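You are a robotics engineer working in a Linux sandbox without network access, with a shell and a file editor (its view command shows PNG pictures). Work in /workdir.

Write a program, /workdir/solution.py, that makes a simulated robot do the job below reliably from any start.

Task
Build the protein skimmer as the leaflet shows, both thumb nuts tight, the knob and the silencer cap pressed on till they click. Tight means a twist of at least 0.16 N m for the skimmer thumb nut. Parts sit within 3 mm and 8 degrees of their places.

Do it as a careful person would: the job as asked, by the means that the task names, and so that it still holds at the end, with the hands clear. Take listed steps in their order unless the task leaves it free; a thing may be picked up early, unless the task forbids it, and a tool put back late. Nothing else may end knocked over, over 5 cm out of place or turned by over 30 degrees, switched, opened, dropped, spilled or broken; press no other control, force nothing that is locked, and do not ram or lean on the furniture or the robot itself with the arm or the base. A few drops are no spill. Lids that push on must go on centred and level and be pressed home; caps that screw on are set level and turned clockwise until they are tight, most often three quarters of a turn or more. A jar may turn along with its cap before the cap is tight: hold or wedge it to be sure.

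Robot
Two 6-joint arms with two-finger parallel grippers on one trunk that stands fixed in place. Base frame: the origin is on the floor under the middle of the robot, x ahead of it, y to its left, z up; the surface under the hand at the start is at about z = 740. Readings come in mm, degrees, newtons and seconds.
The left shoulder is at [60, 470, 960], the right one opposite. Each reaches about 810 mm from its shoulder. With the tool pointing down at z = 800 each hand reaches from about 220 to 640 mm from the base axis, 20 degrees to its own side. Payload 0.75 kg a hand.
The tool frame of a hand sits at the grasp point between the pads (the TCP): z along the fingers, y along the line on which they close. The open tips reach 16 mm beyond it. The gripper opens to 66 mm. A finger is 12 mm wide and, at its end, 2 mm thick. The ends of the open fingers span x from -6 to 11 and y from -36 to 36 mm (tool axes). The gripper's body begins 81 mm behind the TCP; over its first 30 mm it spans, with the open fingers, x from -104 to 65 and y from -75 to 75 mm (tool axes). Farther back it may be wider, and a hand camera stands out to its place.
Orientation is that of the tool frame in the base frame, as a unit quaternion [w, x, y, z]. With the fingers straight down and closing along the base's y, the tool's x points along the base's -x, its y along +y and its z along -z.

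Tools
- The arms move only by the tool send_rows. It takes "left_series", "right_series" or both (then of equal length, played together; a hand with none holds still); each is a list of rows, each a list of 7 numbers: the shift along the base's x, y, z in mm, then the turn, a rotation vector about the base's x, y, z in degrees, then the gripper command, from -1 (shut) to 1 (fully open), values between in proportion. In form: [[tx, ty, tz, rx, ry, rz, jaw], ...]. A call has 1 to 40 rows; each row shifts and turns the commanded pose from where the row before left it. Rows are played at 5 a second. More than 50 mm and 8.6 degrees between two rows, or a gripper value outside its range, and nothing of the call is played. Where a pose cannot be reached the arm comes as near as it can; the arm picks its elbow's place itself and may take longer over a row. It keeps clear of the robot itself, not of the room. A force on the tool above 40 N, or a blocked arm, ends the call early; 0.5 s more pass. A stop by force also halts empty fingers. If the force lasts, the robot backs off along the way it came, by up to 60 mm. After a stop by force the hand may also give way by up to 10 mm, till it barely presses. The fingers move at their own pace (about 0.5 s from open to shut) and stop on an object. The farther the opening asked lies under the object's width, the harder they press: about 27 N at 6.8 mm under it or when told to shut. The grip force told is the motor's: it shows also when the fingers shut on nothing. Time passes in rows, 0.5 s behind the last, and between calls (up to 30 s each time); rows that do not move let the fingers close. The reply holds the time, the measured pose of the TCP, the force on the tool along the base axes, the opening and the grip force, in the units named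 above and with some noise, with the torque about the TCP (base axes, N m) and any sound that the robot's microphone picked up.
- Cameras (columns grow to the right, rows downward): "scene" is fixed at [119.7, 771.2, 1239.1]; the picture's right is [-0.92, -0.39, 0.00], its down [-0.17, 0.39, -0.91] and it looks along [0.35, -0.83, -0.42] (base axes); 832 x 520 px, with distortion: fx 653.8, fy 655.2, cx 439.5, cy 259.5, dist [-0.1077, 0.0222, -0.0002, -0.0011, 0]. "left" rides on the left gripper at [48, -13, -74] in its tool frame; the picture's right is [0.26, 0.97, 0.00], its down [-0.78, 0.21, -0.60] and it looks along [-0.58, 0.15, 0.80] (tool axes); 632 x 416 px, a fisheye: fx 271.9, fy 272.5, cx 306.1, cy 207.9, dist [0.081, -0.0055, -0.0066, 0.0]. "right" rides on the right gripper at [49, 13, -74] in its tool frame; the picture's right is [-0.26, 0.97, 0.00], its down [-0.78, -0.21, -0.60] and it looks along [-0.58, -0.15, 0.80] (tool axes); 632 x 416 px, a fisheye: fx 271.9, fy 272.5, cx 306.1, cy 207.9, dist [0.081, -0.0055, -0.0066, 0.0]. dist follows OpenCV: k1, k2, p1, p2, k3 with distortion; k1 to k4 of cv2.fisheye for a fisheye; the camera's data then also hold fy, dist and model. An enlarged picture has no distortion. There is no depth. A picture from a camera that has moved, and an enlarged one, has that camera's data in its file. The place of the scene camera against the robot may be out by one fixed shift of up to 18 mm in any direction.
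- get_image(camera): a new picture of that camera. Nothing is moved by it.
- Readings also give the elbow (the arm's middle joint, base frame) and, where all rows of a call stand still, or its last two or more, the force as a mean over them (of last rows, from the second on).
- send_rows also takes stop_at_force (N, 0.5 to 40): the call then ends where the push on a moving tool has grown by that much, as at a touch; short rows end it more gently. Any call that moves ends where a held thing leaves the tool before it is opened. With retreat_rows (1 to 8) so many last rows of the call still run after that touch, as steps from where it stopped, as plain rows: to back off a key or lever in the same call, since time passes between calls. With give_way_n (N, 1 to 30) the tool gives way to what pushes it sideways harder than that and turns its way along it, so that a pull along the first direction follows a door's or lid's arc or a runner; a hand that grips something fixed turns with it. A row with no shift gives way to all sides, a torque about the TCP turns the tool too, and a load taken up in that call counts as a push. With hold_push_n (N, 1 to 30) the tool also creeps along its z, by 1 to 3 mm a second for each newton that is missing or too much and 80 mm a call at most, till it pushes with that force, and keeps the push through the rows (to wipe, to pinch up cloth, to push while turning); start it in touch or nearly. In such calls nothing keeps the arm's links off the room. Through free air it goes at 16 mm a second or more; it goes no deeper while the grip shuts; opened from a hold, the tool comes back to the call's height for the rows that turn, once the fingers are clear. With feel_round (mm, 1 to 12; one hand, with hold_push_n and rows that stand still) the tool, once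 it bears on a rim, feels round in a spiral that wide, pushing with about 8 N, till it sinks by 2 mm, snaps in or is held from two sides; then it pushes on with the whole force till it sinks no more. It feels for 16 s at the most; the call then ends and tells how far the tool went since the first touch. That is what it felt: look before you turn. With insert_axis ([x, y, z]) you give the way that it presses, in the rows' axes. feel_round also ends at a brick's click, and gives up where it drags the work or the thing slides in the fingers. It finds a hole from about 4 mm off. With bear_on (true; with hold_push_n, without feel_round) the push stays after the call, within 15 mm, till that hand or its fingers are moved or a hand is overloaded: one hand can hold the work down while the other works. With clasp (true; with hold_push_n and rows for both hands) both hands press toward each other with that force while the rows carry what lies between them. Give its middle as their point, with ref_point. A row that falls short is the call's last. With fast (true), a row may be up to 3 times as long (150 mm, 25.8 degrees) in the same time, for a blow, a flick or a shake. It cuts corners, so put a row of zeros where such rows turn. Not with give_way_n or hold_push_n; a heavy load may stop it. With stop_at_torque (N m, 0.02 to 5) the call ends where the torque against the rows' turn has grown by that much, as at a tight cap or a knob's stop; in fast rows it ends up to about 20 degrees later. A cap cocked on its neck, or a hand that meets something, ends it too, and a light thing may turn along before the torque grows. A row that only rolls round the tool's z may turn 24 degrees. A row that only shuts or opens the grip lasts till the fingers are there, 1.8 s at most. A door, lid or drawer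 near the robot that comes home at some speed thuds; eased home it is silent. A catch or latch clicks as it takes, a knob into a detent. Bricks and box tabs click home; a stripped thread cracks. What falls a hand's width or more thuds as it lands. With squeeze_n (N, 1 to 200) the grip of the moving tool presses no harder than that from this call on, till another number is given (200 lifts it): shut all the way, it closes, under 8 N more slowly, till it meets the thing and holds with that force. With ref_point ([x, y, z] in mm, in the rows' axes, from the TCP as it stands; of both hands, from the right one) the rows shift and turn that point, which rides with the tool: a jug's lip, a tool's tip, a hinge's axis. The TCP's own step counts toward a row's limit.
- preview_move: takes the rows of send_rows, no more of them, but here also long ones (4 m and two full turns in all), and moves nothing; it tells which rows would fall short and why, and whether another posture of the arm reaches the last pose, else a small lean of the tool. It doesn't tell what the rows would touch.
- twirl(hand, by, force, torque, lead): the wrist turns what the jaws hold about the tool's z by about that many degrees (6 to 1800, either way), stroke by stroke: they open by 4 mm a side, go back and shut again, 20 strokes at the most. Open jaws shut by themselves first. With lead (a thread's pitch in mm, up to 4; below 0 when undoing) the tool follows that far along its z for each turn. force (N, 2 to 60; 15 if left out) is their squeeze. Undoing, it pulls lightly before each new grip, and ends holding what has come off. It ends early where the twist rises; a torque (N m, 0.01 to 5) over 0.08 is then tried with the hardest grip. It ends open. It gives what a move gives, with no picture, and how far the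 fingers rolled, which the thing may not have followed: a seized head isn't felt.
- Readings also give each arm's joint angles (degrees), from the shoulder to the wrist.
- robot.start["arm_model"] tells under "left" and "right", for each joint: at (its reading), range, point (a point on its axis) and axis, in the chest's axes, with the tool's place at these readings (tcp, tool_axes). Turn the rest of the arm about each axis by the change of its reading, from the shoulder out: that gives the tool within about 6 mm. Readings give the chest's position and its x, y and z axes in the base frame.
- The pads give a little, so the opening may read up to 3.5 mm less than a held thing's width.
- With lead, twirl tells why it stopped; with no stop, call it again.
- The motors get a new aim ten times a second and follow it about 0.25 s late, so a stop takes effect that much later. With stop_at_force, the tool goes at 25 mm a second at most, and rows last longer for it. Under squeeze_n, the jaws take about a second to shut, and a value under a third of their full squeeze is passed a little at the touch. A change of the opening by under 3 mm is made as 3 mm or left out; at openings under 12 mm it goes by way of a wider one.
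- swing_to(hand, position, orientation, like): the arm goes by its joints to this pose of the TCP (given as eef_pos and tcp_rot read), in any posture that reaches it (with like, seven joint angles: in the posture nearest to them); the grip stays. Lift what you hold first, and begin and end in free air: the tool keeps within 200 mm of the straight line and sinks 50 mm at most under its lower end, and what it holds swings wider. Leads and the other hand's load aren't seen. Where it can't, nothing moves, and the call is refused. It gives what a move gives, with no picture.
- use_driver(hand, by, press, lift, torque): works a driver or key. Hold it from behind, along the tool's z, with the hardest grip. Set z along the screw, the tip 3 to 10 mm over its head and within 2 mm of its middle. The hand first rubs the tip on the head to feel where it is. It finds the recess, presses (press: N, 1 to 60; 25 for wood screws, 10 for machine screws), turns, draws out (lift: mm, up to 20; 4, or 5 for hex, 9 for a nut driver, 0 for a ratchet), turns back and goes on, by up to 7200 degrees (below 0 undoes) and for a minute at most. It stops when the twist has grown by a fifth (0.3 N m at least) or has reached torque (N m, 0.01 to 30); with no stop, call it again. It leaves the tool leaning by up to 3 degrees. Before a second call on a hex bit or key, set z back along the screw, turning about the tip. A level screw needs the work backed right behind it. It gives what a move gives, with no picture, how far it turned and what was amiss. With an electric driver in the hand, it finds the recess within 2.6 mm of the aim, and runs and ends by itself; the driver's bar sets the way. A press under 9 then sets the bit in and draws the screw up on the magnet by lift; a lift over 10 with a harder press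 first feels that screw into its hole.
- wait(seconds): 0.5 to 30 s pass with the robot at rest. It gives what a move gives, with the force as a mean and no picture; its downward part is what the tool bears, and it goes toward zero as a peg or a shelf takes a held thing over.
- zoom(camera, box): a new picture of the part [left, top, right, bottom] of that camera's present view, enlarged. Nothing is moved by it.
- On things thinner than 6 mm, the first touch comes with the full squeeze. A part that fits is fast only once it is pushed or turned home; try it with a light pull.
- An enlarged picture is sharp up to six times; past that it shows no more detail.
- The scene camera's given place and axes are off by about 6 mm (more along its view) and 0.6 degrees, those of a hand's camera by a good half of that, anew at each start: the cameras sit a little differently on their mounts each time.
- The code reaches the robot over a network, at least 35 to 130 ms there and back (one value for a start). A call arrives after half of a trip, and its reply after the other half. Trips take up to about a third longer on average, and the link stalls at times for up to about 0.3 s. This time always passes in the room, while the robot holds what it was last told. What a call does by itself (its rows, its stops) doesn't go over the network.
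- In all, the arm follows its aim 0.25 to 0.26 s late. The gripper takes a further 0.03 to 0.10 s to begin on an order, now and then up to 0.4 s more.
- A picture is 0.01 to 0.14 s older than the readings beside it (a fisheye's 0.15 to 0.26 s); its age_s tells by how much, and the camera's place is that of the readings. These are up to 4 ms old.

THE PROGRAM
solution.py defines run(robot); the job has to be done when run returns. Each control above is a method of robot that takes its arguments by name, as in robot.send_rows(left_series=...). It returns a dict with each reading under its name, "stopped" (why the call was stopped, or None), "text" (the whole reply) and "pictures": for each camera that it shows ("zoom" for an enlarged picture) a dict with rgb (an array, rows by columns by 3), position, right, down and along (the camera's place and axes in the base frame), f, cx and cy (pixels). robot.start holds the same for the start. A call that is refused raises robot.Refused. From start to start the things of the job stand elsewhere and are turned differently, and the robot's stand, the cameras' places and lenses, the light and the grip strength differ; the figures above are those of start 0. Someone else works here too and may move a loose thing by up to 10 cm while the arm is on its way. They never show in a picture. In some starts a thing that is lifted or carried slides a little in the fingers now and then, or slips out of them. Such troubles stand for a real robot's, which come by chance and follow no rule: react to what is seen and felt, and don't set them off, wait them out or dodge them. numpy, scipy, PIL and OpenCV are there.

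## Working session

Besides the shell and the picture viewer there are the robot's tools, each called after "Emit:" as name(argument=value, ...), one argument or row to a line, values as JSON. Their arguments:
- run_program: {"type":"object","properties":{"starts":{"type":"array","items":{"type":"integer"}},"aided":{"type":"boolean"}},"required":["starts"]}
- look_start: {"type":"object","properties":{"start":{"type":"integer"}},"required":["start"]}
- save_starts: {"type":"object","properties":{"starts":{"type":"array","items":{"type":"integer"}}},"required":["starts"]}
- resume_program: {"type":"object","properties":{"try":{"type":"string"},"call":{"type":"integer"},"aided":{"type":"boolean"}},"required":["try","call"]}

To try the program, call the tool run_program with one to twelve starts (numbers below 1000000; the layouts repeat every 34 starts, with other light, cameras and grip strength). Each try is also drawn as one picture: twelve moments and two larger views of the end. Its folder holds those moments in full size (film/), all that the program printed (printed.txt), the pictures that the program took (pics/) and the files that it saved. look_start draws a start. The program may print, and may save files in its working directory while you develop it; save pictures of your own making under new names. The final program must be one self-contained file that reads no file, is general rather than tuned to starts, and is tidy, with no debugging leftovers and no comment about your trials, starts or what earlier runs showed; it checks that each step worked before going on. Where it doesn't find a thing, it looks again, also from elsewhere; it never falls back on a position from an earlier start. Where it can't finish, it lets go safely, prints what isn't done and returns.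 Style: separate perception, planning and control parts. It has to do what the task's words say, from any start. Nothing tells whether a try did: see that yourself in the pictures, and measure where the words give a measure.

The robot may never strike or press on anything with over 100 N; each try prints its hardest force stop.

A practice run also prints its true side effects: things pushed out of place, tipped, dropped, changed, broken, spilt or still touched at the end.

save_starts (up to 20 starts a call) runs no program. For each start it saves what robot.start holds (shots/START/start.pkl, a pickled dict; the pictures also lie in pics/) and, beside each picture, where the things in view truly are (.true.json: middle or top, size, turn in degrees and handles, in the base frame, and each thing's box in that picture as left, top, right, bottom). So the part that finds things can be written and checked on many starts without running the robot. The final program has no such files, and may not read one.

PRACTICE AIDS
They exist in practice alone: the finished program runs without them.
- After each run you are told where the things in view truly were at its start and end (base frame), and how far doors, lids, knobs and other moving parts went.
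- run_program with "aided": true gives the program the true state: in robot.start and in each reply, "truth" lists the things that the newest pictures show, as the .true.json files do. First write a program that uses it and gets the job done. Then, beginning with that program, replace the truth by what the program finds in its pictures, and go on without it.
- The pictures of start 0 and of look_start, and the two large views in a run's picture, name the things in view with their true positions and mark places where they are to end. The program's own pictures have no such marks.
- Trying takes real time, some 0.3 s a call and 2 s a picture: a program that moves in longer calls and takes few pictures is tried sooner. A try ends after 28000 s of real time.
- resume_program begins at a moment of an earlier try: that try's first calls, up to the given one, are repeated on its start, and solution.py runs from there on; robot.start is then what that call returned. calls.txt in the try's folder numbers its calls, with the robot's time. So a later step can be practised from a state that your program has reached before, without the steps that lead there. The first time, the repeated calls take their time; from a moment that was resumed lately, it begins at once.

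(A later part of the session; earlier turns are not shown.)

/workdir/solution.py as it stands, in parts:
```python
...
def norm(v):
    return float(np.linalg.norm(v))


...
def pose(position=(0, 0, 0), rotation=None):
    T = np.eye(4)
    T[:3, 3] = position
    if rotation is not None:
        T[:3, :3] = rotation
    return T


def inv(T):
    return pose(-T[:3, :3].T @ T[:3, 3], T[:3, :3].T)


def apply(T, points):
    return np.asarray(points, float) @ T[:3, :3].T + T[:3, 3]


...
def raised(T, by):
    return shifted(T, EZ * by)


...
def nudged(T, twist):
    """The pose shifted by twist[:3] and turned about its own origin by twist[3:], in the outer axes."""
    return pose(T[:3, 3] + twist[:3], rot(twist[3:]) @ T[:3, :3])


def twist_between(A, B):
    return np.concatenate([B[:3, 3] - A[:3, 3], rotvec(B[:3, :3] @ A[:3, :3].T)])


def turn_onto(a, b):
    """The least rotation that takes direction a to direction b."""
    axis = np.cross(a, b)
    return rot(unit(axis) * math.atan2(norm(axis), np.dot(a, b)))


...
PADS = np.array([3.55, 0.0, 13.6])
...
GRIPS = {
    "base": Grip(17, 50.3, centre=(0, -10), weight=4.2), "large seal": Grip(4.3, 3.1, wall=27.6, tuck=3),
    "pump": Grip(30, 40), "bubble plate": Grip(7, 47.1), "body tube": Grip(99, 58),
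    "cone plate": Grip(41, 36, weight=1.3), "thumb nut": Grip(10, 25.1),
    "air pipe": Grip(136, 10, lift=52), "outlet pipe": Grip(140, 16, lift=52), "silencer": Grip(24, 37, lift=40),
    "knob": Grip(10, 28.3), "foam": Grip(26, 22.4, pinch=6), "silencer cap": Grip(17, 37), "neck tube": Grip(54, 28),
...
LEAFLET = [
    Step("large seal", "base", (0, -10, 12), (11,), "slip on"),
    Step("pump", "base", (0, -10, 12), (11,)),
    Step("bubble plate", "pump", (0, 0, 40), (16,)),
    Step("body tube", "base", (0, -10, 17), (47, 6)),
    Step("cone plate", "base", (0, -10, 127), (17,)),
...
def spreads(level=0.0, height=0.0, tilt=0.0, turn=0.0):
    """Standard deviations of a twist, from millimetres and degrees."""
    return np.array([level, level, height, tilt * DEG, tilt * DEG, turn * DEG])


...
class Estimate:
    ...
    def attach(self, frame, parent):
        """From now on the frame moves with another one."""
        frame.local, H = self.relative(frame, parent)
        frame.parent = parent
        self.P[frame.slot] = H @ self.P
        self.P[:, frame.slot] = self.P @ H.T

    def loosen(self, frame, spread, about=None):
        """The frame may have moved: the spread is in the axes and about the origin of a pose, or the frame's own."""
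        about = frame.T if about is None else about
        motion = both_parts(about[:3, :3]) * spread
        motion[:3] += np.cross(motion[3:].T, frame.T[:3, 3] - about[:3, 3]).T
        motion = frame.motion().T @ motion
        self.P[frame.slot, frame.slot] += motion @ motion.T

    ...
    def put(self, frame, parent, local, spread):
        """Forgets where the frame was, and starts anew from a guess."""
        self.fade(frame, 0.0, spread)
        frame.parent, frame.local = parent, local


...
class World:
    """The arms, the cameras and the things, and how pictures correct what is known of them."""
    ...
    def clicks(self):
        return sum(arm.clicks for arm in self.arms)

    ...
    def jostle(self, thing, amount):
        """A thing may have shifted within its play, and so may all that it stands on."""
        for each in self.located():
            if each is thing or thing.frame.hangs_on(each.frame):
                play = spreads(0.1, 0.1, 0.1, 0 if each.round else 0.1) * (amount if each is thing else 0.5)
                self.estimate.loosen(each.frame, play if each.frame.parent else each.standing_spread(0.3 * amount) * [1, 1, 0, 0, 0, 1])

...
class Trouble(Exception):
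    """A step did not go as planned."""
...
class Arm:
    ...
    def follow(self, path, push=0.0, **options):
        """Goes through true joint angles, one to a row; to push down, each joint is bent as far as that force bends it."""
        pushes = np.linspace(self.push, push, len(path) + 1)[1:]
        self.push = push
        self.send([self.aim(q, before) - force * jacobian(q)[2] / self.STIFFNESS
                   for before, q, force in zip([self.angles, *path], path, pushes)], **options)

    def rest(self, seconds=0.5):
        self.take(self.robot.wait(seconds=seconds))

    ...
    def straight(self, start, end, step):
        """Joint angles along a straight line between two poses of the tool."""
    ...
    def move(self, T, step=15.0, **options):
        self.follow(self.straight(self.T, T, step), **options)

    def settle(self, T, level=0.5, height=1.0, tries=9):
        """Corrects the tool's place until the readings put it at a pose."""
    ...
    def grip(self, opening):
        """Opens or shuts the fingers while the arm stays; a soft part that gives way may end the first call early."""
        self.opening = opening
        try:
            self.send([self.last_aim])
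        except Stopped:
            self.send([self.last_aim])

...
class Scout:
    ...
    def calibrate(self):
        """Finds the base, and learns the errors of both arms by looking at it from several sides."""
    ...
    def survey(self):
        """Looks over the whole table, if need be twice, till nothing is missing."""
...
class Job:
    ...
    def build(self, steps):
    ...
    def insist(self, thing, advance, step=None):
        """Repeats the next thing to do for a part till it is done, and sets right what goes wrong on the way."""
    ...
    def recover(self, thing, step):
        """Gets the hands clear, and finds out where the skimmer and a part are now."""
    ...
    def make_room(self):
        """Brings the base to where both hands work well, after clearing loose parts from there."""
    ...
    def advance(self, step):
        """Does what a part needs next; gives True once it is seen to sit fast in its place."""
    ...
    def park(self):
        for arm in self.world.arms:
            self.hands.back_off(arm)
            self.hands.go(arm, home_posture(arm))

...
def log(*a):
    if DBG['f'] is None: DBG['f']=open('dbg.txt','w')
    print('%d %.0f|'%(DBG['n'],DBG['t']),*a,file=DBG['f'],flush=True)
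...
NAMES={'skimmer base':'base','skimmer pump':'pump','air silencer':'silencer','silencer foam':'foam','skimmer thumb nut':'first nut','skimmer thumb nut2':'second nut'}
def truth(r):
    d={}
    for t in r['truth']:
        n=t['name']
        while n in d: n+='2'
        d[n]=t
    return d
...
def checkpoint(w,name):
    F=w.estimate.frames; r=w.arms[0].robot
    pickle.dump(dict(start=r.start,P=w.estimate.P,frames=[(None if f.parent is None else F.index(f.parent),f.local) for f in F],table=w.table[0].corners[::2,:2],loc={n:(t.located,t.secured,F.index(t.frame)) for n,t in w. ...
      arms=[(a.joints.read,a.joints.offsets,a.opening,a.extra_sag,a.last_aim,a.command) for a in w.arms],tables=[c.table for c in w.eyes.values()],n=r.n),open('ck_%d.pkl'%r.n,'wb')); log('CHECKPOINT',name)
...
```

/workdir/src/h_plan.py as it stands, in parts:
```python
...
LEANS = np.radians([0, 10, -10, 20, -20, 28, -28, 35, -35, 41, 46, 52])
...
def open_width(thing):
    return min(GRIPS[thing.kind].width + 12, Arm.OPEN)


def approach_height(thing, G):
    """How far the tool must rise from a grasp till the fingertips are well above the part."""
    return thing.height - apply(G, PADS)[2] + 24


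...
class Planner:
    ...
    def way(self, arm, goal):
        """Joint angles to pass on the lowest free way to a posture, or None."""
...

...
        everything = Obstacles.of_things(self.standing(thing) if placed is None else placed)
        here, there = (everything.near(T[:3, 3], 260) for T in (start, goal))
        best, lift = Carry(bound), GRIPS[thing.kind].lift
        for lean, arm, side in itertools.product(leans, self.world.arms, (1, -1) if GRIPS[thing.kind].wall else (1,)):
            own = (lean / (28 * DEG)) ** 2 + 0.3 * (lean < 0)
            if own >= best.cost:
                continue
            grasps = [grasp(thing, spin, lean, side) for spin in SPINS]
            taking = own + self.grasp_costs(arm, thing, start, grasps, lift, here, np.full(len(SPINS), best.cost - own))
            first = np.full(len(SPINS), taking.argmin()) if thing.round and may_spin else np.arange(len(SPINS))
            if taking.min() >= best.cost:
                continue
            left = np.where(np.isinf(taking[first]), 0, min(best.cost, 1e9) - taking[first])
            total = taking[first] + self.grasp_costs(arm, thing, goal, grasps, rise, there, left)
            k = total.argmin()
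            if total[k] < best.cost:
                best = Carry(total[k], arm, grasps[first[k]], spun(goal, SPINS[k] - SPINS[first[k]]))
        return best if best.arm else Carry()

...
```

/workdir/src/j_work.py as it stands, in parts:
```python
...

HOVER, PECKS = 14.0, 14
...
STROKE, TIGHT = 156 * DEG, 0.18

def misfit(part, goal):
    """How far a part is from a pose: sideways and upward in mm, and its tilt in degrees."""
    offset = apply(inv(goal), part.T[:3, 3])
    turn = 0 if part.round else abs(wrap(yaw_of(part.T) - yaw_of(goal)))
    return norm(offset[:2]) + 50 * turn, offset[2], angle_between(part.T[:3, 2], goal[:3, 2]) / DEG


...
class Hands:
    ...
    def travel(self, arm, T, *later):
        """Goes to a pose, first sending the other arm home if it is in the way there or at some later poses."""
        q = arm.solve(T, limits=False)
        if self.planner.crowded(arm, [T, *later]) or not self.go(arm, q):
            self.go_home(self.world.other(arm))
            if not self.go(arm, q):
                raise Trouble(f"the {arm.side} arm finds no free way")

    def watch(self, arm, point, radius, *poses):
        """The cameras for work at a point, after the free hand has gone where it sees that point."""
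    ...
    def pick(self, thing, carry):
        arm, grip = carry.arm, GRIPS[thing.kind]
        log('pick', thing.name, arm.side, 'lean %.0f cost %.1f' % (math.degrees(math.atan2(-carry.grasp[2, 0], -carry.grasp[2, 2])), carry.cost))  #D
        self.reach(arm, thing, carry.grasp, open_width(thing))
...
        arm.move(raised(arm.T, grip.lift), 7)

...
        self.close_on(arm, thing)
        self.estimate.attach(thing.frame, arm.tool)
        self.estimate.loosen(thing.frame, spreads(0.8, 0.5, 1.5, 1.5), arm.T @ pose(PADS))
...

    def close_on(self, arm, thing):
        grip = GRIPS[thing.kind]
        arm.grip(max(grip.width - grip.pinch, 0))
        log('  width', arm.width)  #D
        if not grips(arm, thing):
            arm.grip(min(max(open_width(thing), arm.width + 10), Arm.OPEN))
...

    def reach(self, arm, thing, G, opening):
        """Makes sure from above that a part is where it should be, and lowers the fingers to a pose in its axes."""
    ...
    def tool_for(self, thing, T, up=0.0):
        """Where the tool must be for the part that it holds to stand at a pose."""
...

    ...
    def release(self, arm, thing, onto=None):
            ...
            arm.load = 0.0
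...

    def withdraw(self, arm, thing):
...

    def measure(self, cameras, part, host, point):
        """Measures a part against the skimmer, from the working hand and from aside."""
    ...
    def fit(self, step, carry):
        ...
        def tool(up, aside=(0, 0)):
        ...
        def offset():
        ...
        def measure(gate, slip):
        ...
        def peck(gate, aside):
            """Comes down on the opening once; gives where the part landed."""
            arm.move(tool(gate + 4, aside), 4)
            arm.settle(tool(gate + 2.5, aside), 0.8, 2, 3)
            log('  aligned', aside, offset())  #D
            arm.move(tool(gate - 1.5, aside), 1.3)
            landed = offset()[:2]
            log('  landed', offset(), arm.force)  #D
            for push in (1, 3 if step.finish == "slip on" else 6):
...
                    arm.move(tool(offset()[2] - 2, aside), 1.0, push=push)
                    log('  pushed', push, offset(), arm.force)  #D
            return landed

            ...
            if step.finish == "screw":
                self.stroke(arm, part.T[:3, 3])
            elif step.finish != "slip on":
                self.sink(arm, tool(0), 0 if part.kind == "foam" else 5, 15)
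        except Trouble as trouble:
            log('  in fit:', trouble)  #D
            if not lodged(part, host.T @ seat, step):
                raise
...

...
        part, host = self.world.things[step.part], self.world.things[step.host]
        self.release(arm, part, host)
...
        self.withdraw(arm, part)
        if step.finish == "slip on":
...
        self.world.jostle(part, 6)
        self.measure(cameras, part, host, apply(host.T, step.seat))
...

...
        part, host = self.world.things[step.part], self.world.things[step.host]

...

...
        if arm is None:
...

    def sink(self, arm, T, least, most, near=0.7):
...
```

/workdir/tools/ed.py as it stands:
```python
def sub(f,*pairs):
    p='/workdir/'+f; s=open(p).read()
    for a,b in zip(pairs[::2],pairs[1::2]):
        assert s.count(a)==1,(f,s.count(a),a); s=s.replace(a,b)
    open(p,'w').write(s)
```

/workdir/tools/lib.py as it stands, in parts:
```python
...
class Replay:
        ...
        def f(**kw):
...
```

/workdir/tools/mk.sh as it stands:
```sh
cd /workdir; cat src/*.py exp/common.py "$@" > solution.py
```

```bash
cd /workdir && cat src/a_geom.py | sed -n 1,110p; cat tools/tr.py tools/mv.py
```

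```text
import functools
import itertools
import math
from typing import NamedTuple

import cv2
import numpy as np
from scipy.spatial import ConvexHull, cKDTree

# ======================================================================
# Geometry and kinematics
# ======================================================================

EX, EY, EZ = np.eye(3)
DEG = math.pi / 180


def unit(v):
    v = np.asarray(v, float)
    return v / np.maximum(np.linalg.norm(v, axis=-1, keepdims=True), 1e-12)


def norm(v):
    return float(np.linalg.norm(v))


def rot(vector):
    """Rotation matrix of a rotation vector in radians."""
    return cv2.Rodrigues(np.asarray(vector, float).reshape(3, 1))[0]


def rotvec(matrix):
    skew = np.array([matrix[2, 1] - matrix[1, 2], matrix[0, 2] - matrix[2, 0], matrix[1, 0] - matrix[0, 1]]) / 2
    sine, cosine = norm(skew), (np.trace(matrix) - 1) / 2
    if cosine < -0.9:
        return cv2.Rodrigues(np.ascontiguousarray(matrix))[0].ravel()
    return skew if sine < 1e-9 else skew * (math.atan2(sine, cosine) / sine)


def rot_y(a):
    c, s = math.cos(a), math.sin(a)
    return np.array([[c, 0, s], [0, 1, 0], [-s, 0, c]])


def rot_z(a):
    c, s = math.cos(a), math.sin(a)
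    return np.array([[c, -s, 0], [s, c, 0], [0, 0, 1]])


def pose(position=(0, 0, 0), rotation=None):
    T = np.eye(4)
    T[:3, 3] = position
    if rotation is not None:
        T[:3, :3] = rotation
    return T


def inv(T):
    return pose(-T[:3, :3].T @ T[:3, 3], T[:3, :3].T)


def apply(T, points):
    return np.asarray(points, float) @ T[:3, :3].T + T[:3, 3]


def shifted(T, by):
    return pose(T[:3, 3] + by, T[:3, :3])


def raised(T, by):
    return shifted(T, EZ * by)


def spun(T, angle):
    """The pose turned about its own z."""
    return pose(T[:3, 3], T[:3, :3] @ rot_z(angle))


def nudged(T, twist):
    """The pose shifted by twist[:3] and turned about its own origin by twist[3:], in the outer axes."""
    return pose(T[:3, 3] + twist[:3], rot(twist[3:]) @ T[:3, :3])


def twist_between(A, B):
    return np.concatenate([B[:3, 3] - A[:3, 3], rotvec(B[:3, :3] @ A[:3, :3].T)])


def turn_onto(a, b):
    """The least rotation that takes direction a to direction b."""
    axis = np.cross(a, b)
    return rot(unit(axis) * math.atan2(norm(axis), np.dot(a, b)))


def angle_between(a, b):
    return math.atan2(norm(np.cross(a, b)), np.dot(a, b))


def wrap(angle):
    return (angle + math.pi) % (2 * math.pi) - math.pi


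def yaw_of(T):
    return math.atan2(T[1, 0], T[0, 0])


def from_quaternion(q):
    q = unit(q)
    return rot(unit(q[1:]) * 2 * math.atan2(norm(q[1:]), q[0]))


# usage: tr.py RUN a b name [name..] : truth (relative to base axes) whenever it changes
from lib import *
def truths(run):
    for e in load(run):
        if e['rep'].get('truth'): yield e['n'],{NAMES.get(n,n):t for n,t in truth(e['rep']).items()}
if __name__=='__main__':
    run=sorted(glob.glob('/workdir/runs/'+sys.argv[1]))[-1].split('/')[-1]; last={}; B=None
    for n,T in truths(run):
        if 'base' in T: B=pose([*T['base']['centre'][:2],740],rot_z(T['base']['yaw']*DEG))
        if int(sys.argv[2])<=n<=int(sys.argv[3]):
            for m in sys.argv[4:]:
                if m in T:
                    t=T[m]; v=np.r_[t['centre'][:2] if m=='base' or os.environ.get('A') else apply(inv(B),t['centre'])[:2],np.array(t['foot_top_z'])-740,t['yaw']]
                    if m not in last or np.abs(v-last[m])[:4+(m=='base')].max()>.35: print(n,m,v); last[m]=v
import sys; sys.path.insert(0,'/workdir/tools')
from lib import *
run=sorted(glob.glob('/workdir/runs/%s*'%sys.argv[1]))[-1].split('/')[-1]; side=sys.argv[2]; a,b=map(int,sys.argv[3:5])
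for e in load(run):
    if a<=e['n']<=b and side+'_eef_pos' in e['rep'] and e['call']!='zoom':
        r=e['rep']; p=np.array(r[side+'_eef_pos']); q=np.delete(r[side+'_joint angles'],2)
        print(e['n'],e['call'][:4],e.get('rows',' '),p,'F',np.round(r[side+'_force']),'w',r[side+'_grip_width'], *(['miss',(forward(e['got'])-forward(e['want']))[:3,3].round(1),'err',((e['got']-e['want'])/DEG)[:5],'got-aim',((e['got']-e['aim'])/DEG)[[1,2,4]]] if e.get('side')==side else ['q',q]))
```

```bash
cd /workdir && python3 - <<'EOF'
import sys; sys.path.insert(0,'/workdir/tools')
from ed import sub
sub('src/j_work.py',
'''                if offset()[2] > gate - depth and norm(offset()[:2] - aside) < 2:
                    arm.move(tool(offset()[2] - 2, aside), 1.0, push=push)
''','''                if offset()[2] > gate - (VAR[0] if step.finish == "slip on" else depth) and norm(offset()[:2] - aside) < 2:
                    arm.move(tool(offset()[2] - 2, aside), 1.0, push=push)
''',
'''HOVER, PECKS = 14.0, 14
''','''HOVER, PECKS = 14.0, 14
VAR = [0.5, 0]  #D
''',
'''        self.release(arm, part, host)
        part.secured, part.pushes = step.finish == "set" or (step.finish == "click" and self.world.clicks() > clicks), 0
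        self.withdraw(arm, part)
        if step.finish == "slip on":
            self.estimate.put(part.frame, host.frame, raised(seat, 0.7 * lowest), spreads(0.5, 0.3 * lowest, 3, 0))
        self.world.jostle(part, 6)
        self.measure(cameras, part, host, apply(host.T, step.seat))
        log('FITTED', part.name, offset(), 'tilt %.1f' % misfit(part, host.T @ seat)[2], part.secured)  #D
''','''        part.secured = step.finish == "set" or (step.finish == "click" and self.world.clicks() > clicks)
        if VAR[1]: arm.move(tool(step.gates[0] + 2), 2); arm.settle(tool(step.gates[0] + 1, VAR[1]), 0.5, 1)  #D
        self.leave(arm, step, cameras)

    def leave(self, arm, step, cameras):
        """Lets go of a part at its seat, and measures how it has come to rest."""
        part, host = self.world.things[step.part], self.world.things[step.host]
        self.release(arm, part, host)
        part.pushes = 0
        self.withdraw(arm, part)
        if step.finish == "slip on":
            self.estimate.put(part.frame, host.frame, raised(pose(step.seat), step.gates[0] - 2), spreads(0.7, 2, 5, 0))
        self.world.jostle(part, 6)
        self.measure(cameras, part, host, apply(host.T, step.seat))
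        log('FITTED', part.name, apply(inv(host.T @ pose(step.seat)), part.T[:3, 3]), 'tilt %.1f' % misfit(part, host.T)[2], part.secured)  #D

    def straighten(self, step):
        """Takes hold of a seal that hangs askew on the rim and turns it level there; lifted, it could take its host along."""
        part, host = self.world.things[step.part], self.world.things[step.host]

        def level():
            goal = raised(host.T @ pose(step.seat), step.gates[0] - 1.5)
            return pose(goal[:3, 3], turn_onto(part.T[:3, 2], goal[:3, 2]) @ part.T[:3, :3])

        _, arm, G, _ = self.planner.carry(part, part.T, level(), may_spin=False)
        if arm is None:
            raise Trouble(f"no hand can straighten the {part.name}")
        log('straighten', part.name, arm.side)  #D
        self.travel(arm, part.T @ raised(G, approach_height(part, G)), part.T @ G, level() @ G)
        cameras = self.watch(arm, part.T[:3, 3], part.radius, part.T @ G, level() @ G, raised(level() @ G, 25))
        self.reach(arm, part, G, open_width(part))
        self.take_hold(arm, part)
        start, twist = part.T, twist_between(part.T, level())
        poses = [self.tool_for(part, nudged(start, twist * share)) for share in np.linspace(0, 1, 9)]
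        arm.follow([q for A, B in zip(poses, poses[1:]) for q in arm.straight(A, B, 3)])
        arm.move(raised(poses[-1], -1), 1.0, push=2)
        log('  levelled', apply(inv(host.T @ pose(step.seat)), part.T[:3, 3]), arm.force)  #D
        self.leave(arm, step, cameras)
''',
'''        self.close_on(arm, thing)
        self.estimate.attach(thing.frame, arm.tool)
        self.estimate.loosen(thing.frame, spreads(0.8, 0.5, 1.5, 1.5), arm.T @ pose(PADS))
        arm.load = grip.weight
        arm.move(raised(arm.T, grip.lift), 7)
''','''        self.take_hold(arm, thing)
        arm.move(raised(arm.T, grip.lift), 7)

    def take_hold(self, arm, thing):
        self.close_on(arm, thing)
        self.estimate.attach(thing.frame, arm.tool)
        self.estimate.loosen(thing.frame, spreads(0.8, 0.5, 1.5, 1.5), arm.T @ pose(PADS))
        arm.load = GRIPS[thing.kind].weight
''')
sub('src/h_plan.py',
'''    def carry(self, thing, start, goal, rise=0.0, leans=LEANS, bound=math.inf, placed=None):
        """The best way for one arm to take a part from one pose to another."""
''','''    def carry(self, thing, start, goal, rise=0.0, leans=LEANS, bound=math.inf, placed=None, may_spin=True):
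        """The best way for one arm to take a part from one pose to another; a round part may spin on the way."""
''',
'''taking.argmin()) if thing.round else''','''taking.argmin()) if thing.round and may_spin else''')
EOF
cat > exp/e13.py <<'EOF'
def tr(r,*names):
    out=[]
    for m in names:
        for e in r.log[::-1]:
            T={NAMES.get(n,n):t for n,t in truth(e['rep']).items()} if e['rep'].get('truth') else {}
            if m in T: out.append('%s@%d %s tilt %s'%(m,e['n'],T[m]['centre'],T[m].get('tilt'))); break
    return ' | '.join(out)
def state(J,step):
    part,host=J.things[step.part],J.things[step.host]
    return np.array(misfit(part,host.T@pose(step.seat)))
def guarded(J,step,f):
    try: f(step)
    except Trouble as t:
        log('TROUBLE',t); VAR[1]=0; J.recover(J.things[step.part],step)
    VAR[1]=0
def trials(r,J,step,seq,rng):
    part,host=J.things[step.part],J.things[step.host]
    for v in seq:
        a=rng.uniform(0,6.28); d=rng.uniform(2,3.2)
        VAR[:]=[0.5,(d*math.cos(a),d*math.sin(a))] if v=='bad' else [v,0]
        guarded(J,step,J.bring); log('TRIAL',v,step.part,state(J,step),tr(r,step.part,step.host))
        for k in range(2):
            level,height,tilt=state(J,step)
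            if part.frame.parent is host.frame and (tilt>7 or level>2.2):
                guarded(J,step,J.hands.straighten); log('TRIAL straighten',step.part,state(J,step),tr(r,step.part,step.host))
    VAR[:]=[0.5,0]
    J.insist(part,lambda:J.advance(step),step); log('TRIAL done',tr(r,step.part,step.host))
def main(r):
    w=World(r); J=Job(w); rng=np.random.default_rng(int(r.start['left_eef_pos'][0]*10))
    try:
        J.scout.calibrate(); J.scout.survey(); J.make_room()
        J.planner.reserved=[(w.things['base'],w.things['base'].T)]
        checkpoint(w,'large')
        try: trials(r,J,LEAFLET[0],[4,1.5,0.5,4,'bad'],rng)
        except Trouble as t: log('GAVE UP',t)
        J.build([LEAFLET[4],LEAFLET[13]])
        trials(r,J,LEAFLET[14],['bad',4,1.5,0.5,4,'bad'],rng)
        log('ALL DONE')
    except Trouble as t: log('GAVE UP',t)
    J.park()
EOF
sh tools/mk.sh exp/e13.py && python3 -c "import ast;ast.parse(open('solution.py').read())" && cat tools/rp.py | head -30
```

```text
"""replay from a checkpoint offline: from rp import *; w,J=resume(run,n)"""
from lib import *
def resume(run,n):
    r=Replay(run); r.k=n; r.n=n; rep=[e for e in r.L[:n+1] if e['call']!='zoom'][-1]['rep']; r.start=rep
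    DBG['f']=sys.stdout; w=restore(r,run,n); return w,Job(w)
```

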